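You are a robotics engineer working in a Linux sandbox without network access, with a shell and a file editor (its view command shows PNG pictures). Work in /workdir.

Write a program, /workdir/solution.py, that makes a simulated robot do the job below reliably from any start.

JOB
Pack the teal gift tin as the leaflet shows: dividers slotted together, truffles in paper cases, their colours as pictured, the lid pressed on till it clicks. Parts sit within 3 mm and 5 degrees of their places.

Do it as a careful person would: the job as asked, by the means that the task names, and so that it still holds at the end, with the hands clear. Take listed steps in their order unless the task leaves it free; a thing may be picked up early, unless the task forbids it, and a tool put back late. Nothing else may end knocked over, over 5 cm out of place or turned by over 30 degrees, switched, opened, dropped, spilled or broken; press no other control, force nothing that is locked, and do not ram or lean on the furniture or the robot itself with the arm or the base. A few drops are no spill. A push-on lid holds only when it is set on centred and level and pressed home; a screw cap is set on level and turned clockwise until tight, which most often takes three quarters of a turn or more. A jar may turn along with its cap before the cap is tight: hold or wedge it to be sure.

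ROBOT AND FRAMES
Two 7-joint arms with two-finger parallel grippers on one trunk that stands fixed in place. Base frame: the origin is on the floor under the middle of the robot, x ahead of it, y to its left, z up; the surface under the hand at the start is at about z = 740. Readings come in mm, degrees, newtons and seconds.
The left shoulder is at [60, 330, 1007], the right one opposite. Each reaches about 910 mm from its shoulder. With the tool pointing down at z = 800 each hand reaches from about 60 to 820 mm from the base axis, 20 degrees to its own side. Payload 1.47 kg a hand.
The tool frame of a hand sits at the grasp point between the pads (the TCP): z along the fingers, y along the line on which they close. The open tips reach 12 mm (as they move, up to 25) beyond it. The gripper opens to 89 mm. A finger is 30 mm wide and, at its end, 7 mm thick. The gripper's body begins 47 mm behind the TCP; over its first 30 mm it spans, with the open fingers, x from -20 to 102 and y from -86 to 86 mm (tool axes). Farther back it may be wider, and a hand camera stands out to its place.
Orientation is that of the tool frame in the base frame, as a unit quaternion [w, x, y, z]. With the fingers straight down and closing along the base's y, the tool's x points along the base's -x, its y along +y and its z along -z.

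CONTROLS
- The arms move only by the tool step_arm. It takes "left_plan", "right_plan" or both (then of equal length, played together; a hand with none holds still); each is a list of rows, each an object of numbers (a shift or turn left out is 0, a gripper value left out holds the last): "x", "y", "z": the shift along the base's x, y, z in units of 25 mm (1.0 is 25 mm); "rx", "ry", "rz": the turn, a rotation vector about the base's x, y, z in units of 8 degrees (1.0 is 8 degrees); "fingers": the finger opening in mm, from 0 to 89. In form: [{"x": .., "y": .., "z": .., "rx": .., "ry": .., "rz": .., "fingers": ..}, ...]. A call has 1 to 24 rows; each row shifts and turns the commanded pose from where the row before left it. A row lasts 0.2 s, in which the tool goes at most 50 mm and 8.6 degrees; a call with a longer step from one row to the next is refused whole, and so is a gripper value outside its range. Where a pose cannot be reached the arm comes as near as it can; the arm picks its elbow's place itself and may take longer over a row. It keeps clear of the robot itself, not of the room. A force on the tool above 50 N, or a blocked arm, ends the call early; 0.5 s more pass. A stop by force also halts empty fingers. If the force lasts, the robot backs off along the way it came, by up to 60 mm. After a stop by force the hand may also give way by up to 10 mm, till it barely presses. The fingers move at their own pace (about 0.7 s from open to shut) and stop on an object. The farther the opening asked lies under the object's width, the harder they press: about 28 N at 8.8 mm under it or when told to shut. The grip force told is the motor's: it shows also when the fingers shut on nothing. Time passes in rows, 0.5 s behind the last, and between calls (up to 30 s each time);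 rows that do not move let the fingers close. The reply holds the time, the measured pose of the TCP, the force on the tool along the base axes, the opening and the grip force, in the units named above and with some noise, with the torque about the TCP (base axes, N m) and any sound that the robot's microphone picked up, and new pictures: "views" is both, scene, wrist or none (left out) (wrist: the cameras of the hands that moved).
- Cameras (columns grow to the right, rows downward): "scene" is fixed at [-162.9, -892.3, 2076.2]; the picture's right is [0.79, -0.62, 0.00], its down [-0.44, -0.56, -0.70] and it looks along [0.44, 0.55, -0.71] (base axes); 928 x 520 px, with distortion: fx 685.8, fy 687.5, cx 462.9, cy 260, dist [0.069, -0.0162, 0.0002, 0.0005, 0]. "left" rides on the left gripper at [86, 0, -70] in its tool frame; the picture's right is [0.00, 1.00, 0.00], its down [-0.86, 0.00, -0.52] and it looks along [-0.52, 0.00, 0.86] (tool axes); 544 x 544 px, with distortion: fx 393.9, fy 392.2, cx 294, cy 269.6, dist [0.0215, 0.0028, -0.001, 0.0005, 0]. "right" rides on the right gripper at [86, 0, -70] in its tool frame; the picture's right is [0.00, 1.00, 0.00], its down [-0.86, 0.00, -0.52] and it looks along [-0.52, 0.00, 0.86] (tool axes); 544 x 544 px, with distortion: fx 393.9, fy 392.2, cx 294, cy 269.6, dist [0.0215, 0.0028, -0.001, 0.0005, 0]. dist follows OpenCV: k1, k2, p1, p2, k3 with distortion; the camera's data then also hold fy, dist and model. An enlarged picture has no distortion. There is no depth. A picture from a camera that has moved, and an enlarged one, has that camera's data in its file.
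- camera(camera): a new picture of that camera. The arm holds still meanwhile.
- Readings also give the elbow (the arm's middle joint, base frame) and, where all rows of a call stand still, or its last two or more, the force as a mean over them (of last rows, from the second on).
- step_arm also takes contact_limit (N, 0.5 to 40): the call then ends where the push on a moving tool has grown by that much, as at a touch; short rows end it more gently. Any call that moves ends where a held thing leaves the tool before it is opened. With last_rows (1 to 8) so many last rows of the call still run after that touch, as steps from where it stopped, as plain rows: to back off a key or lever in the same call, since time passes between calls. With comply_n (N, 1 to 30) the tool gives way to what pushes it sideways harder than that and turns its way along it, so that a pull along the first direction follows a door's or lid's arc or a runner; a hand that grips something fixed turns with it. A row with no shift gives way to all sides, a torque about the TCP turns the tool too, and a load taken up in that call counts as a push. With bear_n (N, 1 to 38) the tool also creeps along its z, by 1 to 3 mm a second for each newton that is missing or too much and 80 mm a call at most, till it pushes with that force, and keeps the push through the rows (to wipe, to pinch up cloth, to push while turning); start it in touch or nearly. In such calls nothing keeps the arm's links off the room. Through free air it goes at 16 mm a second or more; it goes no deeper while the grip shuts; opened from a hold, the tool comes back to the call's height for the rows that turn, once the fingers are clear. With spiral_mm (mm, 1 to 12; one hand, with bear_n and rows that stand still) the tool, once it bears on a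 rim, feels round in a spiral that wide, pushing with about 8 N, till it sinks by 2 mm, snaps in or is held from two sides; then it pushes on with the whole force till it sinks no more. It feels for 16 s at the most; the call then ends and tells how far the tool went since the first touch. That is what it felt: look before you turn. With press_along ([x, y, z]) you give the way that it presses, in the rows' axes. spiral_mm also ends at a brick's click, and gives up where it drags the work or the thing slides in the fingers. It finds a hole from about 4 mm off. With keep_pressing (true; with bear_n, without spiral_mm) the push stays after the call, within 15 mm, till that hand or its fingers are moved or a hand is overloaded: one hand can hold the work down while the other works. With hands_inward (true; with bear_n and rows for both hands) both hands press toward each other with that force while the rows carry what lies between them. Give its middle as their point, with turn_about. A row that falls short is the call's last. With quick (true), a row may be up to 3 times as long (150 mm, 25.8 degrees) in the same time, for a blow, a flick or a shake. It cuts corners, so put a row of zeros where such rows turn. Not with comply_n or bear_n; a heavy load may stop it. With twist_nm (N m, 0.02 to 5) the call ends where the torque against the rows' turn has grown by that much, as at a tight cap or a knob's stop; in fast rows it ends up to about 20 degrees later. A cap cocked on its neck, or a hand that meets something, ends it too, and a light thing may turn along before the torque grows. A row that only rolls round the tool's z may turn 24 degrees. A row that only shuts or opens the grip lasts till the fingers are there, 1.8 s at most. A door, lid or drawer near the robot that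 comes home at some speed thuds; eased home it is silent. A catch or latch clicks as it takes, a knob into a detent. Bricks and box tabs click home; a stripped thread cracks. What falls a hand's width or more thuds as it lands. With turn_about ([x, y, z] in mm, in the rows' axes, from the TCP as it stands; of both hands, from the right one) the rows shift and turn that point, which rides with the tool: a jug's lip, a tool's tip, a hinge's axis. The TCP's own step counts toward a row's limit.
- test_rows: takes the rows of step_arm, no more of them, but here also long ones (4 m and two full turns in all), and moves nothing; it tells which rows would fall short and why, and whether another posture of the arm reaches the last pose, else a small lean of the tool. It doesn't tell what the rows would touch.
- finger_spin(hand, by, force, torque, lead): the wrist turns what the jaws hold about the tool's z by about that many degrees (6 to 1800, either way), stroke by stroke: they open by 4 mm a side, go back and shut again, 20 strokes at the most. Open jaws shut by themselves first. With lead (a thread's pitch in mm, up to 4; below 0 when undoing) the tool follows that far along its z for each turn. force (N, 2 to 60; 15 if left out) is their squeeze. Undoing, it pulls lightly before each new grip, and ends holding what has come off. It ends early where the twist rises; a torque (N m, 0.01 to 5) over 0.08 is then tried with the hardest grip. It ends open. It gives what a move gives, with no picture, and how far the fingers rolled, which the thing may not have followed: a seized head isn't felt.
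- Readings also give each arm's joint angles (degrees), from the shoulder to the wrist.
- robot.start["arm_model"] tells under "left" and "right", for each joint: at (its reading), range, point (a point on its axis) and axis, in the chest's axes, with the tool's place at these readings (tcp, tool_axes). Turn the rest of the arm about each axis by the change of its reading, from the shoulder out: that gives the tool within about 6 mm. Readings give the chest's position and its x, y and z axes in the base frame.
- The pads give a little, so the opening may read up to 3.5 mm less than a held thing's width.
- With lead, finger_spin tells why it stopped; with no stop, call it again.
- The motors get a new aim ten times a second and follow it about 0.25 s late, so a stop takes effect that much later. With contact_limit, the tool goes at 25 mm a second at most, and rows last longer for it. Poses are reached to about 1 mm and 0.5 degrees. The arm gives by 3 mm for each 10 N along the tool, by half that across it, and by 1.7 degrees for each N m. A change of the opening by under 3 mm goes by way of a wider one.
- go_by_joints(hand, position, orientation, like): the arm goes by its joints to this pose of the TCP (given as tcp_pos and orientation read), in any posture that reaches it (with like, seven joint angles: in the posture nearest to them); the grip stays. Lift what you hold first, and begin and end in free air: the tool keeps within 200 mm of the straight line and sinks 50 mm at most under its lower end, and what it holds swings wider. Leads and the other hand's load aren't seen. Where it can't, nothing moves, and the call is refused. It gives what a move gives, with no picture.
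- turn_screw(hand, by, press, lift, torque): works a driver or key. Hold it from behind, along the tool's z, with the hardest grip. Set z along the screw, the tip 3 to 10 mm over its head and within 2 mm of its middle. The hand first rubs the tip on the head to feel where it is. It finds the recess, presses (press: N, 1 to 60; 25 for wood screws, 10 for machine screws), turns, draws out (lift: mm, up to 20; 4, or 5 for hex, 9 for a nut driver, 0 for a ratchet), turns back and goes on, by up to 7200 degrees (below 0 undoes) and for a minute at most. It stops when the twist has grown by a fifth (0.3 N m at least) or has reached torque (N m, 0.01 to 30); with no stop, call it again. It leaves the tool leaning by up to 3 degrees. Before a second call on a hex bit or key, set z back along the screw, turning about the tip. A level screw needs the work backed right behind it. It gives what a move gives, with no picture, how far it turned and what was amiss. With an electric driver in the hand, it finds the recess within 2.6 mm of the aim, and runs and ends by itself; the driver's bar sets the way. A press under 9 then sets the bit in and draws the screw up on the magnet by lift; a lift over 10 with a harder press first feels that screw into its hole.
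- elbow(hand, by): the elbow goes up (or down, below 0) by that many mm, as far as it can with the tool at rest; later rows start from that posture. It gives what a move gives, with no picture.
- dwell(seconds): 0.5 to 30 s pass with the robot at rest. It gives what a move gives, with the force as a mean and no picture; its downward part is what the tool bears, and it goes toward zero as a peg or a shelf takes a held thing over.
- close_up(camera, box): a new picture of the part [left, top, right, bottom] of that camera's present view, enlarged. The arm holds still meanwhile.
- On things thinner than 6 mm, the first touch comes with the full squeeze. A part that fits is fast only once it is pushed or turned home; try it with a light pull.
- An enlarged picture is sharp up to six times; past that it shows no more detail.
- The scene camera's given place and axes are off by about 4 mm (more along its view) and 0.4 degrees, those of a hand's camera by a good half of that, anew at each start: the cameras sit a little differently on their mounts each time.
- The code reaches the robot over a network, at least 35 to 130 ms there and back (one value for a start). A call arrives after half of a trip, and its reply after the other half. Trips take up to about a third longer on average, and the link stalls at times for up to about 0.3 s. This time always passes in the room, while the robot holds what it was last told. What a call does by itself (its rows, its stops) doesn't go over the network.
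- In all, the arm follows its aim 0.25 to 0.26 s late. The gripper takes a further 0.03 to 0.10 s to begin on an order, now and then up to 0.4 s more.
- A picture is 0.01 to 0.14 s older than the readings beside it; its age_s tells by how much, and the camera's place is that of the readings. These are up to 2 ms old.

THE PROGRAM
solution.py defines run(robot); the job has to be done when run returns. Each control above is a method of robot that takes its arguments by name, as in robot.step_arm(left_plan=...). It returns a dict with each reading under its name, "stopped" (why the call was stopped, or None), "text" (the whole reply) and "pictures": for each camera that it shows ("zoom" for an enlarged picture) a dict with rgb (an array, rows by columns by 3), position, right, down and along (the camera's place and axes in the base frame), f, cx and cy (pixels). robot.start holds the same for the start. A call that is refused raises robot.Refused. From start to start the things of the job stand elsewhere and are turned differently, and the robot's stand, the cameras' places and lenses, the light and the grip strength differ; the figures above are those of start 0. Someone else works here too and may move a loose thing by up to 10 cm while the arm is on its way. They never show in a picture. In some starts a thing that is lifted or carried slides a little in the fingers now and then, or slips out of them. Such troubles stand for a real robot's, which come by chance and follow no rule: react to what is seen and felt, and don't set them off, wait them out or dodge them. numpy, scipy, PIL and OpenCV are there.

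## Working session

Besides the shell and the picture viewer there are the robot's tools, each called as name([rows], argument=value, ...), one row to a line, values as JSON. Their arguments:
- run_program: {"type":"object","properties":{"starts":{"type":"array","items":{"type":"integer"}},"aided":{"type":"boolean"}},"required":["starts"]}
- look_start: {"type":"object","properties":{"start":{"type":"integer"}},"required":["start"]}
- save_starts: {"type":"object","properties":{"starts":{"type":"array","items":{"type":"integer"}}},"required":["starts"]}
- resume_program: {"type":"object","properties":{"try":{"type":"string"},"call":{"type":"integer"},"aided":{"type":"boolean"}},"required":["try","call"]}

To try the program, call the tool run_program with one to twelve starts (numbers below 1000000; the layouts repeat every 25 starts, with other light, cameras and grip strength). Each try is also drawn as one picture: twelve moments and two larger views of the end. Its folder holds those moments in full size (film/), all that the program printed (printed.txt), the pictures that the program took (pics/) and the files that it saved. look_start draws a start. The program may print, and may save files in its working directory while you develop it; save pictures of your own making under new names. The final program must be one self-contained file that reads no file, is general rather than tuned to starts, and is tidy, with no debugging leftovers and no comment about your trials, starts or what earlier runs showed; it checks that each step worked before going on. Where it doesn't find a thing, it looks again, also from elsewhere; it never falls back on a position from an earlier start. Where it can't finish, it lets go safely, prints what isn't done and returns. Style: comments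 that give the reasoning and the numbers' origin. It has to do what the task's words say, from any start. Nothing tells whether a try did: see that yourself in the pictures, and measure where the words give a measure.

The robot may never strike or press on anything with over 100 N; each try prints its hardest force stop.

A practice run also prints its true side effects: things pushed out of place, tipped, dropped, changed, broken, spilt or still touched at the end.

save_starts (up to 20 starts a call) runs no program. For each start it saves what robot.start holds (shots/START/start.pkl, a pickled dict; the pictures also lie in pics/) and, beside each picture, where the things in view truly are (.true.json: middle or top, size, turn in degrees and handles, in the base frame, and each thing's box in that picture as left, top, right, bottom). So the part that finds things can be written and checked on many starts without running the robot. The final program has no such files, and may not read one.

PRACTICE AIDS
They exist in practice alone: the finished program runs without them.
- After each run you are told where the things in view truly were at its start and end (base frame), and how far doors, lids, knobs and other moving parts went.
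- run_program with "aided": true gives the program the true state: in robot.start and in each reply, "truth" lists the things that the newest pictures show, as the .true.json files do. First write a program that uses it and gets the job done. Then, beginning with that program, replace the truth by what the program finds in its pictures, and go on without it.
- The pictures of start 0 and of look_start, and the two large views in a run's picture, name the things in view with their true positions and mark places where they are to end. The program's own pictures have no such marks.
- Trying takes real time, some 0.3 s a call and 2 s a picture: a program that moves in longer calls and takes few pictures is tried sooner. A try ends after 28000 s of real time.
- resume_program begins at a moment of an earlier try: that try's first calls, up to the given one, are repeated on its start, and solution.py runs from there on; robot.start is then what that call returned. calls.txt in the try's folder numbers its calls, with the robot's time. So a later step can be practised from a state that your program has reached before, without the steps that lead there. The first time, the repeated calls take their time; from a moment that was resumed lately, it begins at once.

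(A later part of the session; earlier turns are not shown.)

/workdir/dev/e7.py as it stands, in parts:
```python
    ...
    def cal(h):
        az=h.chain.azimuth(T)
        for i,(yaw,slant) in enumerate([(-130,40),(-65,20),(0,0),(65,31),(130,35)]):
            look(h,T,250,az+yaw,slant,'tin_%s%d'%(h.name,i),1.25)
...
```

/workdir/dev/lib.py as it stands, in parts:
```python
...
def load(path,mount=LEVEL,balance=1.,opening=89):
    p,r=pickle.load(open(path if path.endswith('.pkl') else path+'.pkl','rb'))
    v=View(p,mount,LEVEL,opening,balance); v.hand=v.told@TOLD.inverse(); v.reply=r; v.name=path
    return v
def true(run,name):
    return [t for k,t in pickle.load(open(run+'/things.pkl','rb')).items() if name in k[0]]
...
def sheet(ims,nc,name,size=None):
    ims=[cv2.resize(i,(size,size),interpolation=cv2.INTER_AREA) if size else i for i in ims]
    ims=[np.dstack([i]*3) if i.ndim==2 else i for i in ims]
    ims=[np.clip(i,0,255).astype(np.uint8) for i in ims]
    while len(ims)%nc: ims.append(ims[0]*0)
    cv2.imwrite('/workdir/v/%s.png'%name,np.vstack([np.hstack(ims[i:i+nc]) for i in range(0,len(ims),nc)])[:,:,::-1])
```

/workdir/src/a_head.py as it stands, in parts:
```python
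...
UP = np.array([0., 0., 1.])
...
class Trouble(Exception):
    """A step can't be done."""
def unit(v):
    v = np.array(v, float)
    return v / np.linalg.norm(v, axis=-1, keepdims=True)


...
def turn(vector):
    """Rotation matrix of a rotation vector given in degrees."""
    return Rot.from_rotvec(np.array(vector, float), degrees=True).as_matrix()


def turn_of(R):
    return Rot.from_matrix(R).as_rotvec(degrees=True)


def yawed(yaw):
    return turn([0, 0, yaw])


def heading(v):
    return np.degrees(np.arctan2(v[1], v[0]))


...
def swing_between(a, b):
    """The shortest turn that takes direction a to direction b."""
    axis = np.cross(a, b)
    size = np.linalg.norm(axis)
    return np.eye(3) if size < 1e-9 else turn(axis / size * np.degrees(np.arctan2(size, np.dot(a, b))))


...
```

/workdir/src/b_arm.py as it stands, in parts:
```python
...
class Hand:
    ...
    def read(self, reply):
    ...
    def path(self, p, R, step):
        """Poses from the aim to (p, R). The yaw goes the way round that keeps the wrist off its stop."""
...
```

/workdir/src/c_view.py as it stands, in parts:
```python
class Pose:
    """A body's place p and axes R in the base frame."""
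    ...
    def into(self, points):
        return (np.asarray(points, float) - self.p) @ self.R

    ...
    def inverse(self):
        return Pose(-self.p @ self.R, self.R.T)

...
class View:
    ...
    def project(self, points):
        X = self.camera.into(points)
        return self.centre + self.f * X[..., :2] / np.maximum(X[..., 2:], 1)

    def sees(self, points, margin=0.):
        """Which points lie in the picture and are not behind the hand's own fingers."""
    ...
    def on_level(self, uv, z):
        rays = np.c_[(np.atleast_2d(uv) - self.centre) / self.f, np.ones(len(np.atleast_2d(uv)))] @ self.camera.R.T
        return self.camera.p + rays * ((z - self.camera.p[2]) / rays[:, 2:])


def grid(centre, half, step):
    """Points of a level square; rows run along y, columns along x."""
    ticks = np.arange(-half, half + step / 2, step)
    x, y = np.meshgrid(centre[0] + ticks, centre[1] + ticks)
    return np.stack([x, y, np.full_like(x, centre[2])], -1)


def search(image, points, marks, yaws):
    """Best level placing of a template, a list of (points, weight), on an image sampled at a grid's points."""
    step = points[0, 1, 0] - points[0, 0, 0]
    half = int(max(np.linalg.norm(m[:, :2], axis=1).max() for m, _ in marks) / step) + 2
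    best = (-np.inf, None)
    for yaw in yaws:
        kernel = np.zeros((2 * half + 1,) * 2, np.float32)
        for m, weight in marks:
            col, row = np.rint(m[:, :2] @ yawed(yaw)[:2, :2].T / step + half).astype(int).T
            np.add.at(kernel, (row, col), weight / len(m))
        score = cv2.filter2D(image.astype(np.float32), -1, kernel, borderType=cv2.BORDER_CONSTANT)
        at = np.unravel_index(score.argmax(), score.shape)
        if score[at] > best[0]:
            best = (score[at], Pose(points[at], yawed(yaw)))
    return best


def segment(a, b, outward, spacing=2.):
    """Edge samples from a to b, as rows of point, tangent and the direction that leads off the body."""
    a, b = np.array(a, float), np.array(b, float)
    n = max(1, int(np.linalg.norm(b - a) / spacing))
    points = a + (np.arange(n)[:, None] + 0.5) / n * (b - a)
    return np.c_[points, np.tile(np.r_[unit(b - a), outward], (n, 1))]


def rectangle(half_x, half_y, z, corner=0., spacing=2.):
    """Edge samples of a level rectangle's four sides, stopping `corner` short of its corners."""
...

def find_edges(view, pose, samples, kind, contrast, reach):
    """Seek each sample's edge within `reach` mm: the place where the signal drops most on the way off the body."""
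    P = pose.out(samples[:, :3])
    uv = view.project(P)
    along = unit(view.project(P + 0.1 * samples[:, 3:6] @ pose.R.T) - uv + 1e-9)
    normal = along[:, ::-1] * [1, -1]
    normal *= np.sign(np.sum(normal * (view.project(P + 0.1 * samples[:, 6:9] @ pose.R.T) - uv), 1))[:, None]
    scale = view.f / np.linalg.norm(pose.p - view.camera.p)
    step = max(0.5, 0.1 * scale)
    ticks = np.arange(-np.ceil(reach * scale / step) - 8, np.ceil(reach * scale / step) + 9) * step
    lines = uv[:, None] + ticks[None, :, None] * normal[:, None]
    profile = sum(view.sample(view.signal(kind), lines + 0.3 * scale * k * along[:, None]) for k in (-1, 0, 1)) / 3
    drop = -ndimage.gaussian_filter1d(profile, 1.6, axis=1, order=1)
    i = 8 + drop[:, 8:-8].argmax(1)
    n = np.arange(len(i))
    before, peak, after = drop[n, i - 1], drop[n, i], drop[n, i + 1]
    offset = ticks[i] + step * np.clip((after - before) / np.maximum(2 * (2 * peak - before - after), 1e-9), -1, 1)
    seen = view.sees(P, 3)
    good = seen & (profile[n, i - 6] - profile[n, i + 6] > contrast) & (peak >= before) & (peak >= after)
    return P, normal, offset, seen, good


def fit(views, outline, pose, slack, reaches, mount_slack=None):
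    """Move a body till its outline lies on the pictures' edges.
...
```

```bash
cd /workdir
rm src/d_tin.py
python3 - <<'E'
s=open('/workdir/src/c_view.py').read()
s=s.replace('''    drop = -ndimage.gaussian_filter1d(profile, 1.6, axis=1, order=1)
    i = 8''','''    size = (lambda change: change) if profile.ndim == 2 else (lambda change: np.linalg.norm(change, axis=-1))
    drop = size(-ndimage.gaussian_filter1d(profile, 1.6, axis=1, order=1))
    i = 8''')
s=s.replace("(profile[n, i - 6] - profile[n, i + 6] > contrast)","(size(profile[n, i - 6] - profile[n, i + 6]) > contrast)")
s=s.replace('''def segment(a, b''','''def peaks(score, points, least, apart):
    """The grid's points where the score tops `least` and all within `apart` mm, best first."""
    size = 2 * int(apart / (points[0, 1, 0] - points[0, 0, 0])) + 1
    tops = (score > least) & (score == ndimage.maximum_filter(score, size))
    return sorted(zip(score[tops], points[tops]), key=lambda peak: -peak[0])


def segment(a, b''')
a=s.index('def search'); b=s.index('def peaks')
s=s[:a]+'''def match(image, step, marks, yaw=0.):
    """How well a template, a list of (points, weight), fits at each place of an image with `step` mm pixels."""
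    half = int(max(np.linalg.norm(m[:, :2], axis=1).max() for m, _ in marks) / step) + 2
    kernel = np.zeros((2 * half + 1,) * 2, np.float32)
    for m, weight in marks:
        col, row = np.rint(m[:, :2] @ yawed(yaw)[:2, :2].T / step + half).astype(int).T
        np.add.at(kernel, (row, col), weight / len(m))
    return cv2.filter2D(image.astype(np.float32), -1, kernel, borderType=cv2.BORDER_CONSTANT)


def search(image, points, marks, yaws):
    """Score and pose of the best level placing of a template on an image sampled at a grid's points."""
    best = (-np.inf, None)
    for yaw in yaws:
        score = match(image, points[0, 1, 0] - points[0, 0, 0], marks, yaw)
        at = np.unravel_index(score.argmax(), score.shape)
        if score[at] > best[0]:
            best = (score[at], Pose(points[at], yawed(yaw)))
    return best


'''+s[b:]
s=s.replace('''def find_edges(''','''def circle(radius, z=0., n=48):
    """Edge samples of a level circle."""
    angle = np.arange(n) * 2 * np.pi / n
    out = np.c_[np.cos(angle), np.sin(angle), np.zeros(n)]
    return np.c_[radius * out + z * UP, np.cross(UP, out), out]


def inward(samples):
    return samples * np.repeat([1, 1, -1], 3)


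def find_edges(''')
open('/workdir/src/c_view.py','w').write(s)
E
cat > src/d_things.py <<'E'
# Heights in the base frame and the parts' sizes (mm), measured with the hand cameras and by touch.
COUNTER, BOARD = 739.5, 753.5
TIN_FLOOR, TIN_RIM = 6., 45.                # over the tin's foot
CARD_HEIGHT, CARD_THICK = 26., 1.8
LONG, SHORT = 155., 103.
CASE_FOOT, CASE_RIM, CASE_HEIGHT = 13.5, 20.3, 19.
TRUFFLE = 15.5                              # radius
LID_TOP, KNOB_TOP = 12.5, 34.               # over the lid's skirt

# Each camera is balanced so that the board has this colour; the dish and the counter are then grey.
WOOD = np.array([179., 147., 105.])


def ramp(value, zero, one):
    return np.clip((value - zero) / (one - zero), 0, 1)


def plum(r, g, b):
    """Free of light and shade: cases 0.15, grey 0, wood -0.14, card and gold -0.21 or less, pistachio -0.7."""
    return np.log(r * b / g ** 2)


def green_lead(r, g, b):
    return g - r


def shade(r, g, b):
    return -np.log(g + 25)


def gilt(r, g, b):
    return np.log(g) - 2 * plum(r + 15, g + 15, b + 15)


def colour(r, g, b):
    return np.dstack([np.log(g + 25), 2.5 * np.log((r + 25) / (g + 25)), 2.5 * np.log((b + 25) / (g + 25))])


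def teal(r, g, b):
    return ramp(np.log(g / r), 0.16, 0.32) * (b > 0.65 * g)


def brown(r, g, b):
    return ramp(plum(r, g, b), -0.08, -0.02) * np.maximum(ramp(np.log(r / g), 0.05, 0.12), ramp(plum(r, g, b), 0.03, 0.08))


def wood(r, g, b):
    return ramp(np.log(r / g), 0.11, 0.15) * ramp(np.log(g / b), 0.2, 0.26) * ramp(plum(r, g, b), -0.04, -0.07)


def card(r, g, b):
    return ramp(np.log(r / g), 0.16, 0.12) * ramp(np.log(r / g), -0.05, -0.01) * ramp(np.log(g / b), 0.1, 0.18)


def white_balance(pictures):
    pixels = np.vstack([picture['rgb'][::4, ::4].reshape(-1, 3) for picture in pictures]) + 1.
    r, g, b = pixels.T
    wooden = (r > 1.1 * g) & (g > 1.25 * b) & (g > np.median(g))
    if wooden.mean() < 0.02:
        raise Trouble('the board is not in view')
    return WOOD / np.median(pixels[wooden], 0)


def level(view, kind, near, z, half, step, unseen=0.):
    """A signal as it would lie on a level square at height z, and that square's points."""
    points = grid([near[0], near[1], z], half, step)
    return np.where(view.sees(points), view.at(kind, points), unseen), points


def ridges(view, near, z, half, step):
    """Thin bright yellowish lines: the cards' top edges and the lid's gold frame."""
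    points = grid([near[0], near[1], z], half, step)
    size = 2 * int(3.5 / step) + 1
    image = cv2.morphologyEx(view.at(gilt, points), cv2.MORPH_TOPHAT, np.ones((size, size), np.uint8))
    return np.where(view.sees(points), ramp(image, 0.04, 0.2), 0.3), points


# The tin. Its frame lies under the middle of its foot, with x along its length.

def tin_outline(eye, empty=False):
    """The rim is a 3 mm bead. Its outer side shows, but where the teal wall lies behind that, its inner side."""
    rim = rectangle(79.5, 53.5, TIN_RIM - 1.5, corner=8)
    beyond = np.sum((eye - rim[:, :3]) * rim[:, 6:9], 1)
    rim = np.vstack([rim[beyond < 0], inward(rim[beyond > 30])])
    side = unit(np.cross(rim[:, 3:6], rim[:, :3] - eye))
    rim[:, :3] += 1.5 * side * np.sign(np.sum(side * rim[:, 6:9], 1))[:, None]
    if empty:
        floor = rectangle(75.5, 49.5, TIN_FLOOR, corner=8)
        rim = np.vstack([rim, inward(floor[np.sum((eye - floor[:, :3]) * floor[:, 6:9], 1) < -25])])
    return [(rim, green_lead, 12)]


def spot_tin(view, near, half):
    image, points = level(view, teal, near, BOARD + TIN_RIM, half + 90, 2., unseen=0.3)
    marks = [(rectangle(79, 53, 0), 1), (rectangle(86, 60, 0), -0.5), (rectangle(97, 71, 0), -0.25),
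             (rectangle(40, 14, 0), -0.25)]
    _, pose = search(image - 0.3, points, marks, range(-90, 90, 3))
    return fit([view], tin_outline, Pose(pose.p - TIN_RIM * UP, pose.R), [9, 9, 0, 0, 0, 5], [6, 3, 1.5])


# The dividers. A card's frame lies in its middle, with x along its length and z toward its top edge.

def top_edge(length):
    strip = rectangle(length / 2 - 2, CARD_THICK / 2, CARD_HEIGHT / 2, spacing=1.)
    return lambda eye: [(strip, gilt, 0.05)]


def spot_holder(view, near, half):
    """The dividers' holder is a dark block of 68 by 96 by 12 mm; the cards run along its x."""
    image, points = level(view, brown, near, BOARD + 12, half + 60, 2., unseen=0.3)
    marks = [(rectangle(30, 44, 0), 0.5), (rectangle(20, 22, 0), 0.5), (rectangle(42, 56, 0), -1)]
    return search(image - 0.3, points, marks, range(-90, 90, 3))


def spot_standing(view, near, length, half, yaws):
    """A card that stands with its middle about `near`."""
    image, points = ridges(view, near, near[2] + CARD_HEIGHT / 2, half + length / 2 + 12, 0.8)
    line = segment([-length / 2, 0, 0], [length / 2, 0, 0], UP, 0.8)
    past = np.vstack([segment([s * (length / 2 + 1), 0, 0], [s * (length / 2 + 10), 0, 0], UP, 0.8) for s in (1, -1)])
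    score, pose = search(image, points, [(line, 1), (past, -0.3)], yaws)
    pose, share = fit([view], top_edge(length), Pose(pose.p - CARD_HEIGHT / 2 * UP, pose.R), [0.5, 2, 0, 0, 0, 2], [1.5, 1])
    return pose, min(share, score)


# The paper cases. A case's frame lies under the middle of its foot, with z toward its mouth.

def case_outline(eye):
    foot, rim = circle(CASE_FOOT), circle(CASE_RIM, CASE_HEIGHT)
    wall = unit(rim[:, :3] - foot[:, :3])
    normal = np.cross(foot[:, 3:6], wall)
    facing = np.sum(normal * (eye - foot[:, :3]), 1)
    parts = [rim[(facing > 0) != (eye[2] > CASE_HEIGHT)], foot[(facing > 0) != (eye[2] < 0)]]
    for i in np.flatnonzero(facing * np.roll(facing, 1) < 0):
        i -= abs(facing[i - 1]) < abs(facing[i])
        parts.append(segment(foot[i, :3], rim[i, :3], normal[i]))
    samples = np.vstack(parts)
    samples[:, 6:9] = samples[:, :3] - CASE_HEIGHT / 2 * UP
    return [(samples, shade, 0.12)]


def spot_cases(view, near, half):
    image, points = level(view, brown, near, BOARD + 10, half + 30, 2.)
    score = match(image, 2., [(circle(5), 0.3), (circle(11), 0.4), (circle(15), 0.3), (circle(28), -1)])
    return peaks(cv2.GaussianBlur(score, (0, 0), 1), points, 0.45, 16)


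def fit_case(views, middle, ground):
    """Try the case upright, mouth down and lying every way round: (tilt, height of its middle) is how each rests."""
    ways = [(0, 9.5, 0), (180, 9.5, 0)] + [(tilt, 16, yaw) for tilt in (40, 72) for yaw in range(0, 360, 45)]
    found = []
    for tilt, height, yaw in ways:
        R = yawed(yaw) @ turn([0, tilt, 0])
        p = views[0].on_level(views[0].project(middle), ground + height)[0] - R[:, 2] * CASE_HEIGHT / 2
        loose = 20 * (0 < tilt < 180)
        pose, share = fit(views, case_outline, Pose(p, R), [5, 5, 5 if loose else 0.5, loose, loose, 0], [7, 4, 2.5])
        found.append((share + 0.1 * (tilt == 0), pose))
        if tilt == 0 and share > 0.85:
            break
    share, pose = max(found, key=lambda f: f[0])
    return pose, share


# The truffles are balls with a flat foot; a truffle's frame lies in its middle.

def truffle_outline(eye):
    ring, R = circle(TRUFFLE, TRUFFLE ** 2 / np.linalg.norm(eye)), swing_between(UP, unit(eye))
    return [((ring.reshape(-1, 3) @ R.T).reshape(-1, 9), colour, 0.05)]


def flavour(view, p):
    """What the ball at p is, from its colour."""
    r, g, b = np.median(view.sample(view.rgb, view.project(p + np.vstack([circle(4), circle(9)])[:, :3])), 0)
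    if plum(r, g, b) < -0.42 and g > 0.98 * r:
        return 'pistachio'
    if g < 100 and plum(r, g, b) > -0.03 and r > 1.05 * g:
        return 'dark'
    return 'coconut' if g > 90 and b > 0.78 * r else None


def spot_truffles(view, near, z, half):
    """A coconut truffle hardly differs from the dish in colour, so all are sought by their round edges."""
    points = grid([near[0], near[1], z], half + 20, 1.5)
    image = view.at(colour, points)
    dy, dx = (ndimage.gaussian_filter(image, (0.8, 0.8, 0), order=order) for order in ((1, 0, 0), (0, 1, 0)))
    seen, score = view.sees(points), 0
    for sample in circle(TRUFFLE + 0.3, n=24):
        c, s = sample[6:8]
        across, along = np.linalg.norm(c * dx + s * dy, axis=-1), np.linalg.norm(c * dy - s * dx, axis=-1)
        score += match(np.tanh((across - along) / 0.025) * seen, 1.5, [(sample[None], 1 / 24)])
    return [(mark, p, flavour(view, p)) for mark, p in peaks(score, points, 0.5, 18)]


# The lid is clear, and shows by the gold frame on its top. Its frame lies under the middle of its skirt.

FRAME = [74., 48., 1.5]


def lid_outline(eye):
    x, y, half_width = FRAME
    return [(np.vstack([rectangle(x + half_width, y + half_width, LID_TOP, corner=6),
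                        inward(rectangle(x - half_width, y - half_width, LID_TOP, corner=3))]), gilt, 0.05)]


def spot_lid(view, near, z, half):
    image, points = ridges(view, near, z + LID_TOP, half + 90, 1.5)
    marks = [(rectangle(*FRAME[:2], 0), 1), (rectangle(FRAME[0] + 6, FRAME[1] + 6, 0), -0.5)]
    _, pose = search(image, points, marks, range(-90, 90, 2))
    return fit([view], lid_outline, Pose(pose.p - LID_TOP * UP, pose.R), [4, 4, 0, 0, 0, 3], [3, 1.5])
E
cat >> dev/lib.py <<'E'
def dataset(run):
    """balance and mount per hand"""
    f=run+'/cal.pkl'
    if os.path.exists(f): return {h:(Pose(*m),b) for h,(m,b) in pickle.load(open(f,'rb')).items()}
    out={}
    for h,names in (('left',['s0','s1']),('right',['s2'])):
        B=white_balance([pickle.load(open(run+'/%s.pkl'%n,'rb'))[0] for n in names])
        if h=='left': p0,_=spot_tin(load(run+'/s1',balance=B),[580,80],200)
        vs=[load(g,balance=B) for g in sorted(glob.glob(run+'/tin_%s?.pkl'%h))]
        t=bool(true(run,'gift')[0]['tilt'])
        p,sh=fit(vs,lambda e:tin_outline(e,True),p0,[9,9,2 if t else .2,3*t,3*t,5],[7,4,2,1.2,1.2],[3,3,3,.4,.4,.4])
        out[h]=(vs[0].told.inverse()@vs[0].camera,B)
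    pickle.dump({h:((m.p,m.R),b) for h,(m,b) in out.items()},open(f,'wb')); return out
def near_true(run,name,p):
    return min(true(run,name),key=lambda t:np.linalg.norm(np.array(t['centre'])-p))
E
cat > dev/t_spot.py <<'E'
exec(open('/workdir/dev/lib.py').read())
for run in sorted(glob.glob('runs/010_*')):
    C=dataset(run); L=lambda n,h='left':load(run+'/'+n,*C[h]); print('==',run)
    for v in (L('s0'),L('s1'),L('s2','right')):
        c=v.camera.p; t0=time.time()
        print(' cases',' '.join('%.2f(%.0f)'%(s,np.linalg.norm((near_true(run,'case',p)['centre']-p)[:2])) for s,p in spot_cases(v,c,270)),end=' |')
        print(' truf',' '.join('%.2f%s(%.0f)'%(s,(k or '-')[:2],np.linalg.norm((near_true(run,'truffle',p)['centre']-p)[:2])) for s,p,k in spot_truffles(v,c,774,270)),end=' |')
        s,p=spot_holder(v,c,230); print(' holder %.2f'%s,p.p[:2],'%.0f'%p.yaw,end=' |')
        p,s=spot_lid(v,c,BOARD,200); print(' lid %.2f'%s,p.p[:2],'%.1f'%p.yaw,'%.1fs'%(time.time()-t0))
    ld=np.array(true(run,'long')[0]['centre'])
    for n in ('holder0','holder1','holder2'):
        v=L(n); s,h=spot_holder(v,ld-[36,0,0],40); print(' ',n,'%.2f'%s,h.p[:2],h.yaw,end=' ')
        for ln,nm in ((LONG,'long'),(SHORT,'short')):
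            p,s=spot_standing(v,np.r_[h.p[:2],771],ln,45,h.yaw+np.arange(-6,6.1,.75)); print(nm,'%.2f'%s,(p.p-near_true(run,nm,p.p)['centre'])[:2],'%.1f'%p.yaw,end=' ')
        print()
    for f in sorted(glob.glob(run+'/case*.pkl')):
        v=L(os.path.basename(f)); t0=time.time(); c=v.on_level(v.centre,763)[0]; s,m=spot_cases(v,c,10)[0]; t=near_true(run,'case',m)
        p,sh=fit_case([v],m,BOARD if t['centre'][2]>762 else COUNTER); print('  ',f[-10:-4],'%.2f %.2f'%(s,sh),p.out([0,0,9.5])-t['centre'],'tilt %.0f/%d'%(p.tilt,t['tilt']),'head %.0f'%heading(p.R[:,2]),'%.1fs'%(time.time()-t0))
    v=L('tray','right'); print('  ',end='')
    for s,p,k in spot_truffles(v,v.camera.p,774,110):
        q,sh=fit([v],truffle_outline,Pose(p,np.eye(3)),[3,3,0,0,0,0],[3,2]); print(k and k[:2],'%.2f %.2f'%(s,sh),(q.p-near_true(run,'truffle',p)['centre'])[:2],end=' ')
    v=L('lid','right'); p,s=spot_lid(v,v.camera.p,BOARD,60); print('\n   lid %.2f'%s,p.p,'%.1f'%p.yaw,ld+[-46,-215,0])
E
python3 dev/t_spot.py 2>&1 | cut -c1-330
```

```text
== runs/010_start1
 cases 0.91(5) 0.86(2) 0.79(5) 0.57(188) 0.56(163) 0.45(141) | truf 1.00da(553) 1.00da(540) 1.00da(484) 0.66da(425) 0.65da(431) 0.55da(382) 0.54da(379) 0.53-(583) 0.51da(412) | holder 0.68 [801.93 161.42] -90 | lid 0.17 [857.77 161.8 ] -89.8 3.0s
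 cases 1.00(4) 0.99(2) 0.99(4) 0.99(2) 0.98(4) 0.88(1) 0.52(190) 0.49(165) 0.46(142) | truf 1.00da(316) 1.00da(413) 1.00da(340) 0.99da(469) 0.99da(526) 0.95da(541) 0.69-(177) 0.64da(369) 0.63da(419) 0.60da(412) 0.56da(373) 0.53-(566) 0.52-(293) 0.52-(245) 0.50-(585) | holder 0.66 [797.74 157.82] -87 | lid 0.45 [794.39 -55.88] -8
 cases 0.93(5) 0.87(393) 0.84(339) 0.68(4) | truf 1.00pi(2) 1.00pi(2) 1.00da(3) 1.00da(3) 1.00da(2) 1.00pi(1) 0.97co(3) 0.91co(1) 0.76da(330) 0.75-(185) 0.65da(302) 0.59co(43) 0.55co(39) 0.52-(232) | holder 0.29 [ 769.37 -269.74] 42 | lid 0.47 [792.05 -55.17] -89.3 3.1s
  holder0 0.80 [798. 161.] -89.99999999999999 long 0.88 [-0.17 -1.66] -88.9 short 0.80 [-0.01 -0.29] -89.0 
Traceback (most recent call last):
  File "/workdir/dev/t_spot.py", line 12, in <module>
    v=L(n); s,h=spot_holder(v,ld-[36,0,0],40); print(' ',n,'%.2f'%s,h.p[:2],h.yaw,end=' ')
  File "/workdir/dev/t_spot.py", line 3, in <lambda>
    C=dataset(run); L=lambda n,h='left':load(run+'/'+n,*C[h]); print('==',run)
                                        ~~~~^^^^^^^^^^^^^^^^^
  File "<string>", line 6, in load
FileNotFoundError: [Errno 2] No such file or directory: 'runs/010_start1/holder1.pkl'
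```

```bash
cd /workdir && sed -i "s/    for n in ('holder0','holder1','holder2'):/    for n in [os.path.basename(f) for f in sorted(glob.glob(run+'\/holder?.pkl'))]:/; s/if k$//" dev/t_spot.py && sed -i "s/for s,p,k in spot_truffles(v,c,774,270))/for s,p,k in spot_truffles(v,c,774,270) if k and s>.7 and p[1]<20)/" dev/t_spot.py && python3 dev/t_spot.py 2>&1 | cut -c1-300
```

```text
== runs/010_start1
 cases 0.91(5) 0.86(2) 0.79(5) 0.57(188) 0.56(163) 0.45(141) | truf  | holder 0.68 [801.93 161.42] -90 | lid 0.17 [857.77 161.8 ] -89.8 3.2s
 cases 1.00(4) 0.99(2) 0.99(4) 0.99(2) 0.98(4) 0.88(1) 0.52(190) 0.49(165) 0.46(142) | truf  | holder 0.66 [797.74 157.82] -87 | lid 0.45 [794.39 -55.88] -88.9 3.4s
 cases 0.93(5) 0.87(393) 0.84(339) 0.68(4) | truf 1.00pi(2) 1.00pi(2) 1.00da(3) 1.00da(3) 1.00da(2) 1.00pi(1) 0.97co(3) 0.91co(1) | holder 0.29 [ 769.37 -269.74] 42 | lid 0.47 [792.05 -55.17] -89.3 3.3s
  holder0.pkl 0.80 [798. 161.] -89.99999999999999 long 0.88 [-0.17 -1.66] -88.9 short 0.80 [-0.01 -0.29] -89.0 
  holder2.pkl 0.75 [798. 155.] -89.99999999999999 long 0.68 [-0.18 -0.42] -88.9 short 0.77 [0.16 0.19] -89.0 
   case0a 0.90 1.10 [-0.4   0.23 -0.02] tilt 0/0 head -134 0.1s
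   case1a 0.91 1.10 [-0.18 -0.75 -0.06] tilt 0/0 head -117 0.1s
   case2a 0.88 1.10 [-0.12 -0.81  0.02] tilt 0/0 head -113 0.1s
  pi 1.00 0.46 [-0.9  -0.09] da 1.00 0.73 [-2.32 -0.26] da 1.00 0.73 [-2.34 -0.21] da 1.00 0.81 [-0.86 -0.06] pi 1.00 0.46 [ 0.11 -0.13] co 0.97 0.48 [-2.23 -1.47] co 0.91 0.38 [-1.48 -0.46] 
   lid 0.65 [791.83 -55.36 753.5 ] -89.4 [790. -54. 771.]
== runs/010_start5
 cases 1.00(3) 1.00(6) 0.99(4) 0.98(1) 0.96(3) 0.82(4) 0.58(91) 0.58(103) | truf  | holder 0.72 [755.28 327.15] -90 | lid 0.50 [748.94 108.73] -90.3 3.0s
 cases 1.00(3) 0.97(10) 0.90(302) 0.89(246) 0.87(4) 0.81(12) 0.51(303) | truf 1.00da(0) 1.00pi(1) 1.00da(1) 0.97co(2) 0.72da(177) | holder 0.57 [755.07 321.97] -90 | lid 0.45 [749.13 109.88] -90.0 3.4s
 cases 0.87(238) 0.83(294) 0.49(295) | truf 1.00pi(1) 1.00pi(0) 1.00pi(1) 1.00da(1) 1.00da(0) 0.99co(1) 0.98co(2) | holder 0.29 [724.93 -87.75] -51 | lid 0.32 [685.6  -66.42] -0.1 3.1s
  holder0.pkl 0.83 [761. 325.] -89.99999999999999 long 0.96 [-0.19  0.82] -90.0 short 0.99 [ 0.01 -0.5 ] -89.9 
  holder1.pkl 0.75 [761. 323.] -89.99999999999999 long 0.96 [-0.31  1.94] -90.0 short 0.99 [-0.13  3.09] -89.9 
  holder2.pkl 0.80 [757. 327.] -89.99999999999999 long 0.98 [-0.19  0.19] -90.0 short 0.99 [-0.05 -0.1 ] -89.9 
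   case0a 0.95 0.83 [-2.69 -0.44  5.94] tilt 19/0 head 9 0.4s
   case1a 0.93 1.10 [-0.15 -0.03 -0.01] tilt 0/0 head -123 0.0s
   case2a 0.68 1.04 [-0.2   0.07  0.  ] tilt 0/0 head -83 0.1s
  da 1.00 0.73 [-1.14 -0.24] pi 1.00 0.33 [-0.64  1.18] da 1.00 0.73 [-1.15 -0.15] da 1.00 0.77 [0.07 0.1 ] pi 1.00 0.46 [ 0.04 -0.11] co 0.97 0.54 [-1.49 -0.13] co 0.94 0.48 [-1.79 -0.47] co 0.52 0.33 [ 25.3  -25.82] 
   lid 0.93 [748.15 110.17 753.5 ] -90.3 [749. 110. 771.]
== runs/010_start7
 cases 0.99(5) 0.99(2) 0.99(3) 0.91(2) 0.86(4) 0.69(6) 0.54(75) 0.52(92) 0.49(108) | truf  | holder 0.76 [712.62 375.41] -90 | lid 0.56 [691.54 198.78] -88.4 3.4s
 cases 0.90(496) 0.87(446) 0.58(132) 0.57(83) 0.56(468) 0.55(92) 0.48(279) 0.47(400) | truf 1.00pi(1) 1.00da(0) 1.00da(1) 1.00da(1) 1.00pi(2) 0.96co(2) 0.84co(2) 0.79da(204) 0.76co(202) 0.74pi(174) | holder 0.35 [708.82 372.6 ] -90 | lid 0.53 [691.21 199.84] -88.3 3.3s
 cases 0.85(490) 0.84(440) 0.52(430) | truf 1.00pi(1) 1.00pi(2) 1.00pi(3) 1.00da(1) 1.00da(2) 0.95co(3) 0.95co(3) 0.89da(203) 0.74co(207) | holder 0.29 [684.27 -40.05] 0 | lid 0.40 [636.37 -15.32] -0.2 2.7s
  holder0.pkl 0.79 [707. 377.] -89.99999999999999 long 0.96 [0.04 0.31] -89.9 short 0.99 [ 0.19 -0.1 ] -90.0 
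  holder1.pkl 0.69 [711. 373.] -89.99999999999999 long 0.96 [0.08 1.11] -90.0 short 0.98 [0.22 2.19] -90.0 
  holder2.pkl 0.75 [709. 379.] -89.99999999999999 long 0.99 [0.31 0.6 ] -90.0 short 0.99 [0.44 0.37] -89.9 
   case0b 0.80 0.56 [ 1.83 -1.16 -3.97] tilt 63/72 head 172 0.2s
   case1a 0.94 0.65 [ 4.45 -4.92  1.45] tilt 51/37 head 102 0.2s
   case2a 0.91 1.10 [ 0.08 -0.23  0.  ] tilt 0/0 head -131 0.0s
  pi 1.00 0.52 [ 1.09 -0.  ] da 1.00 0.88 [ 0.38 -0.16] da 1.00 0.81 [1.51 0.  ] pi 1.00 0.52 [ 0.25 -0.08] co 0.98 0.46 [0.   0.37] co 0.95 0.46 [-0.65 -0.02] 
   lid 0.96 [691.09 199.64 753.5 ] -88.8 [699. 160. 771.]
== runs/010_start8
 cases 0.99(3) 0.98(1) 0.94(3) 0.93(2) 0.66(3) 0.58(124) 0.57(103) | truf  | holder 0.71 [754.53 224.57] -90 | lid 0.30 [850.15 222.53] -90.3 2.3s
 cases 1.00(4) 1.00(4) 0.89(5) 0.85(380) 0.59(5) 0.48(408) | truf 0.94da(5) 0.72co(3) | holder 0.62 [758.84 224.86] -90 | lid 0.41 [749.01   9.46] -90.4 2.6s
 cases 0.84(376) 0.84(424) 0.51(390) 0.45(494) | truf 1.00pi(1) 1.00pi(2) 1.00pi(1) 1.00pi(2) 1.00da(1) 1.00da(2) 1.00pi(3) 1.00da(2) 1.00da(2) 0.96co(4) 0.92co(3) 0.74da(193) 0.72pi(178) | holder 0.36 [ 519.22 -340.32] 0 | lid 0.49 [752.47  12.33] -90.7 2.3s
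  holder0.pkl 0.86 [759. 227.] -89.99999999999999 long 0.96 [-0.21  1.9 ] -90.1 short 0.99 [-0.17  2.3 ] -90.1 
  holder2.pkl 0.82 [757. 227.] -89.99999999999999 long 0.81 [-0.18  1.02] -90.2 short 0.99 [-0.05  0.78] -90.2 
   case0a 0.86 0.57 [-2.38 -0.09  2.74] tilt 63/72 head -2 0.3s
   case1a 0.91 1.10 [-0.07  0.46  0.08] tilt 0/0 head -103 0.1s
   case2a 0.96 1.10 [-0.36  0.61 -0.02] tilt 0/0 head -19 0.1s
  pi 1.00 0.46 [0.78 0.98] da 1.00 0.79 [-0.19  0.82] pi 1.00 0.52 [-0.13  0.88] da 1.00 0.81 [-0.19  0.85] da 1.00 0.83 [1.31 1.12] co 0.98 0.48 [0.   1.54] co 0.94 0.50 [0.59 2.51] 
   lid 0.99 [749.19  11.01 753.5 ] -90.5 [749.  10. 771.]
```

```bash
cd /workdir && cat > dev/t_ov.py <<'E'
exec(open('/workdir/dev/lib.py').read())
ims=[]
def crop(v,im,p,mm):
    u=v.project(p); r=int(mm*v.f/np.linalg.norm(p-v.camera.p)); return cv2.resize(cv2.getRectSubPix(im,(2*r,2*r),tuple(map(float,u))),(300,300),interpolation=cv2.INTER_CUBIC)
def big(v,pose,outline,mm,c=None):
    c=pose.p if c is None else c
    im=crop(v,np.clip(255*(v.rgb/255)**.7,0,255).astype(np.uint8),c,mm); u0=v.project(c); r=int(mm*v.f/np.linalg.norm(c-v.camera.p))
    for s,k,cn in outline(pose.into(v.camera.p)):
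        P,n,o,seen,good=find_edges(v,pose,s,k,cn,2)
        for u,w,g in zip(v.project(P),v.project(P)+n*o[:,None],good):
            cv2.circle(im,tuple(int(x) for x in (u-u0)*150/r+150),1,(0,255,255),-1)
            if g: cv2.circle(im,tuple(int(x) for x in (w-u0)*150/r+150),1,(255,0,0),-1)
    return im
if __name__=='__main__':
  for run in ('runs/010_start1','runs/010_start8'):
    C=dataset(run); v=load(run+'/tray',*C['right'])
    for t in true(run,'truffle')[1:]:
        ims.append(big(v,Pose(t['centre'],np.eye(3)),truffle_outline,22))
  for run,n in (('7','case0b'),('7','case1a'),('8','case0a'),('5','case0a'),('5','case1a')):
    run='runs/010_start'+run; C=dataset(run); v=load(run+'/'+n,*C['left']); c=v.on_level(v.centre,763)[0]; s,m=spot_cases(v,c,10)[0]; t=near_true(run,'case',m)
    p,sh=fit_case([v],m,BOARD if t['centre'][2]>762 else COUNTER); ims.append(big(v,p,case_outline,28,p.out([0,0,9.5])))
  sheet(ims,5,'a')
  for run in sorted(glob.glob('runs/010_*')):
    C=dataset(run); v=load(run+'/lid',*C['right']); p,s=spot_lid(v,v.camera.p,BOARD,60)
    (S,k,c),=lid_outline(0); P,n,o,seen,good=find_edges(v,p,S,k,c,2); o=o*v.camera.into(P)[:,2]/v.f
    out=np.sum(S[:,:3]*S[:,6:9],1)>0; end=abs(S[:,6])>.5
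    print(run,[round(float(np.median(o[good&(out==a)&(end==b)])),2) for a in (1,0) for b in (1,0)])
E
python3 dev/t_ov.py
```

```text
runs/010_start1 [-0.37, -0.27, 0.46, 0.47]
runs/010_start5 [-0.16, -0.13, 0.32, 0.31]
runs/010_start7 [0.14, 0.04, 0.24, 0.31]
runs/010_start8 [-0.03, -0.05, 0.25, 0.27]
```

View /workdir/v/a.png

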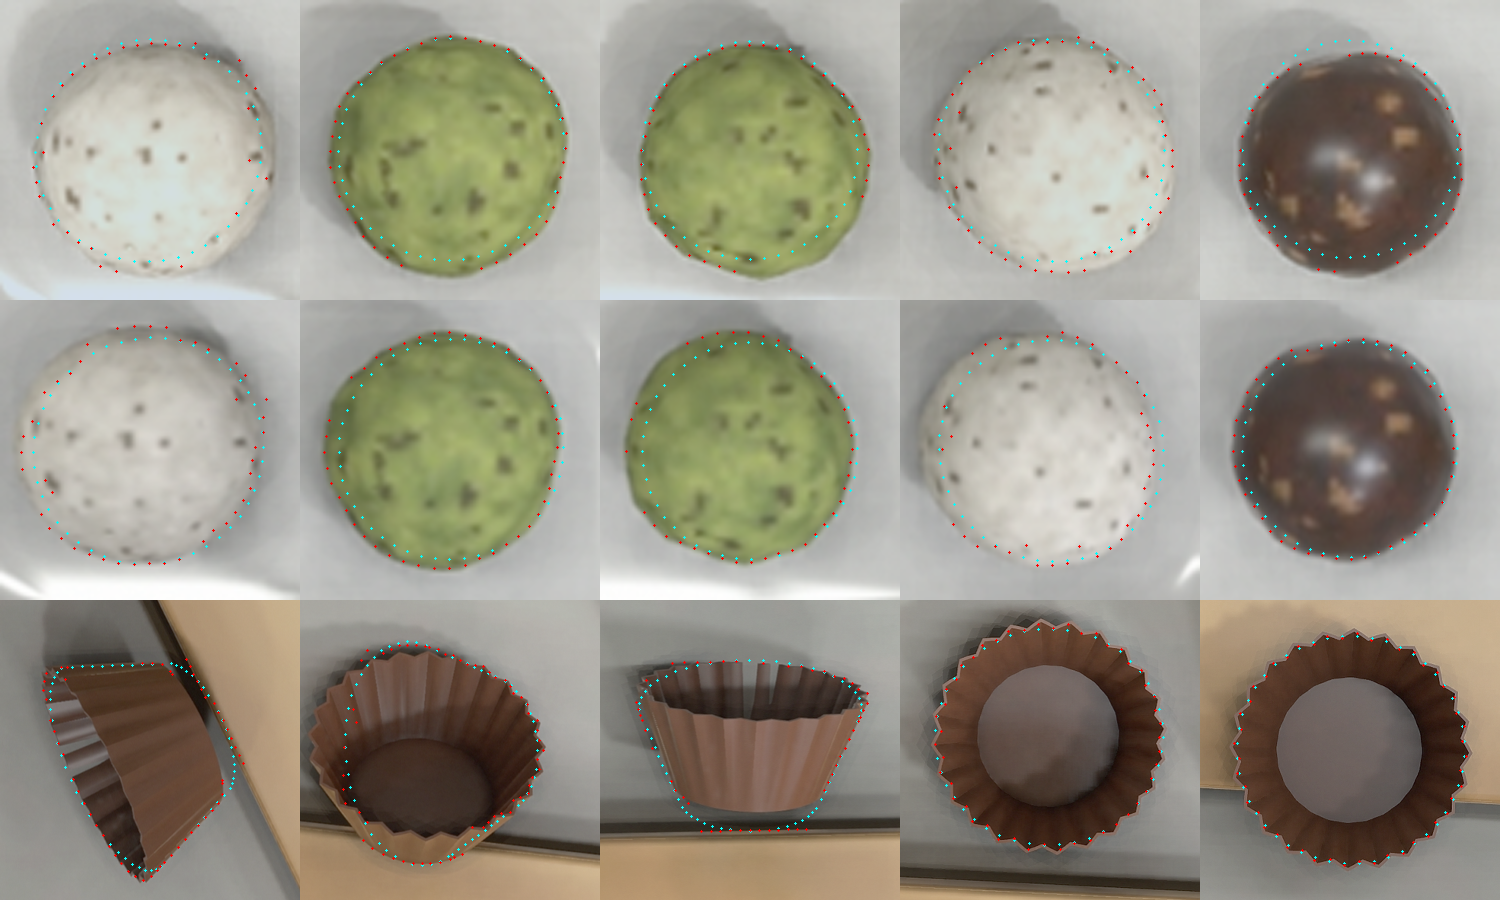

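```bash
cd /workdir && python3 - <<'E'
s=open('src/d_things.py').read()
s=s.replace("TRUFFLE = 15.5 ","TRUFFLE = 16.2 ")
s=s.replace('''def shade(r, g, b):
    return -np.log(g + 25)
''','''def cocoa(r, g, b):
    return plum(r + 12, g + 12, b + 12) + 0.25 * np.log((r + 12) / (g + 12)) - 0.06 * np.log(g + 25)
''')
s=s.replace("(samples, shade, 0.12)","(samples, cocoa, 0.03)")
s=s.replace("circle(TRUFFLE + 0.3, n=24)","circle(TRUFFLE, n=24)")
s=s.replace("FRAME = [74., 48., 1.5]","FRAME = [73.8, 47.8, 1.6]")
open('src/d_things.py','w').write(s)
s=open('src/c_view.py').read()
a=s.index('    size = 2 * int(apart'); b=s.index('def segment')
s=s[:a]+'''    tops = (score > least) & (score == ndimage.maximum_filter(score, 5))
    return distinct(list(zip(score[tops], points[tops])), apart)


def distinct(finds, apart):
    """Of finds (score, place, ...) that lie within `apart` mm of each other keep the best; best first."""
    kept = []
    for find in sorted(finds, key=lambda find: -find[0]):
        if all(np.linalg.norm((find[1] - other[1])[:2]) > apart for other in kept):
            kept.append(find)
    return kept


'''+s[b:]
open('src/c_view.py','w').write(s)
E
sed -i 's/\[3,3,0,0,0,0\],\[3,2\]/[3,3,0,0,0,0],[4,3]/' dev/t_spot.py
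python3 dev/t_spot.py 2>&1 | grep -v "holder\|lid" | cut -c1-300; python3 dev/t_ov.py >/dev/null
cat > /tmp/l.py <<'E'
exec(open('/workdir/dev/lib.py').read())
run='runs/010_start5'; C=dataset(run)
for n,o in (('lid',89),('l1',22),('l2',22),('l3_3',22),('l3_15',22),('l5',40)):
    v=load(run+'/'+n,*C['right'],opening=o); T=v.reply['truth']; T=T['things'] if isinstance(T,dict) else T
    L=[t for t in T if 'lid' in t['name']]
    if not L: print(n,[t['name'] for t in T]); L=[dict(centre=[749,110,771 if n=='lid' else 836],yaw=-90,foot_top_z=[753.5 if n=='lid' else 818.5])]
    t=L[0]; p,s=spot_lid(v,t['centre'],t['foot_top_z'][0],10); p,s=fit([v],lid_outline,p,[3,3,5,3,3,3],[3,1.5,1.2]); print(n,'%.2f'%s,p.p,turn_of(p.R),t,'inhand',v.hand.into(p.p))
E
python3 /tmp/l.py
```

```text
== runs/010_start1
   case0a 0.90 1.00 [0.6  1.16 7.12] tilt 10/0 head -151 0.2s
   case1a 0.91 1.04 [-0.32 -0.48  0.12] tilt 0/0 head -129 0.0s
   case2a 0.88 0.94 [-1.38  0.65  9.17] tilt 13/0 head -47 0.2s
  pi 1.00 1.00 [-1.57 -0.6 ] pi 1.00 1.00 [-0.88  0.27] da 1.00 0.90 [-1.81 -0.21] da 1.00 0.71 [-1.14 -0.19] co 0.96 0.60 [-1.11 -1.53] co 0.93 0.77 [-0.6  -0.49] 
== runs/010_start5
   case0a 0.95 0.96 [-0.51  2.29  7.91] tilt 15/0 head -75 0.3s
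   case1a 0.93 0.88 [ 1.33 -0.92  8.82] tilt 17/0 head 141 0.2s
   case2a 0.68 0.83 [-0.17 -2.22  7.36] tilt 17/0 head 85 0.3s
  da 1.00 0.92 [-0.74 -0.2 ] pi 1.00 1.00 [-0.67  0.43] pi 1.00 1.00 [-0.86  0.18] da 1.00 0.77 [-0.34 -0.18] co 0.97 0.75 [-0.5   0.21] co 0.96 0.83 [-0.82  0.2 ] co 0.52 0.27 [ 24.96 -25.74] 
== runs/010_start7
   case0b 0.80 0.91 [ 0.14 -0.88  0.24] tilt 71/72 head 176 0.3s
   case1a 0.94 0.62 [ 0.86 -0.4   0.63] tilt 39/37 head 3 0.3s
   case2a 0.91 0.97 [-0.21 -0.07  0.12] tilt 0/0 head -177 0.1s
  pi 1.00 1.00 [0.45 0.03] pi 1.00 1.00 [0.74 0.43] da 1.00 0.88 [ 0.68 -0.27] da 1.00 0.71 [ 1.11 -0.26] co 0.96 0.77 [0.99 0.01] co 0.95 0.81 [0.62 0.45] 
== runs/010_start8
   case0a 0.86 0.82 [-0.39 -0.63  4.28] tilt 72/72 head -5 0.3s
   case1a 0.91 1.08 [-0.34  0.71  0.16] tilt 0/0 head -107 0.0s
   case2a 0.96 0.90 [0.48 1.82 8.25] tilt 13/0 head -144 0.2s
  pi 1.00 1.00 [-0.02  1.19] pi 1.00 1.00 [0.47 1.62] da 1.00 0.88 [0.29 0.79] da 1.00 0.75 [1.08 0.9 ] co 0.97 0.71 [0.89 1.56] co 0.95 0.81 [0.22 1.78] 
lid ['gift tin', 'long divider', 'short divider', 'short divider', 'paper case', 'dark truffle', 'paper case', 'coconut truffle', 'paper case', 'pistachio truffle', 'paper case', 'pistachio truffle', 'paper case', 'coconut truffle', 'paper case', 'dark truffle']
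lid 1.00 [748.21 110.15 753.3 ] [ -0.1    0.11 -90.26] {'centre': [749, 110, 771], 'yaw': -90, 'foot_top_z': [753.5]} inhand [-57.95   0.95 166.48]
l1 ['gift tin', 'long divider', 'short divider', 'short divider', 'paper case', 'dark truffle', 'paper case', 'coconut truffle', 'paper case', 'pistachio truffle', 'paper case', 'pistachio truffle', 'paper case', 'coconut truffle', 'paper case', 'dark truffle']
l1 0.98 [746.89 109.56 818.67] [ -0.37   0.03 -90.37] {'centre': [749, 110, 836], 'yaw': -90, 'foot_top_z': [818.5]} inhand [-9.38 -0.1  45.54]
l2 ['gift tin', 'long divider', 'short divider', 'short divider', 'paper case', 'dark truffle', 'paper case', 'coconut truffle', 'paper case', 'pistachio truffle', 'paper case', 'pistachio truffle', 'paper case', 'coconut truffle', 'paper case', 'dark truffle']
l2 0.00 [697.   83.5 818.5] [  0.   0. -90.] {'centre': [749, 110, 836], 'yaw': -90, 'foot_top_z': [818.5]} inhand [-101.31  112.06  -10.85]
l3_3 ['gift tin', 'long divider', 'short divider', 'short divider', 'paper case', 'dark truffle', 'paper case', 'coconut truffle', 'paper case', 'pistachio truffle', 'paper case', 'pistachio truffle', 'paper case', 'coconut truffle', 'paper case', 'dark truffle']
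l3_3 0.00 [697.   83.5 818.5] [  0.   0. -90.] {'centre': [749, 110, 836], 'yaw': -90, 'foot_top_z': [818.5]} inhand [-95.8  111.14 -24.95]
l3_15 ['gift tin', 'long divider', 'short divider', 'short divider', 'paper case', 'dark truffle', 'paper case', 'coconut truffle', 'paper case', 'pistachio truffle', 'paper case', 'pistachio truffle', 'paper case', 'coconut truffle', 'paper case', 'dark truffle']
l3_15 0.00 [697.   83.5 818.5] [  0.   0. -90.] {'centre': [749, 110, 836], 'yaw': -90, 'foot_top_z': [818.5]} inhand [-95.25 110.9  -26.08]
l5 ['gift tin', 'long divider', 'short divider', 'short divider', 'paper case', 'dark truffle', 'paper case', 'coconut truffle', 'paper case', 'pistachio truffle', 'paper case', 'pistachio truffle', 'paper case', 'coconut truffle', 'paper case', 'dark truffle']
l5 0.00 [799.   83.5 818.5] [  0.   0. -90.] {'centre': [749, 110, 836], 'yaw': -90, 'foot_top_z': [818.5]} inhand [-176.04  197.21   26.09]
```

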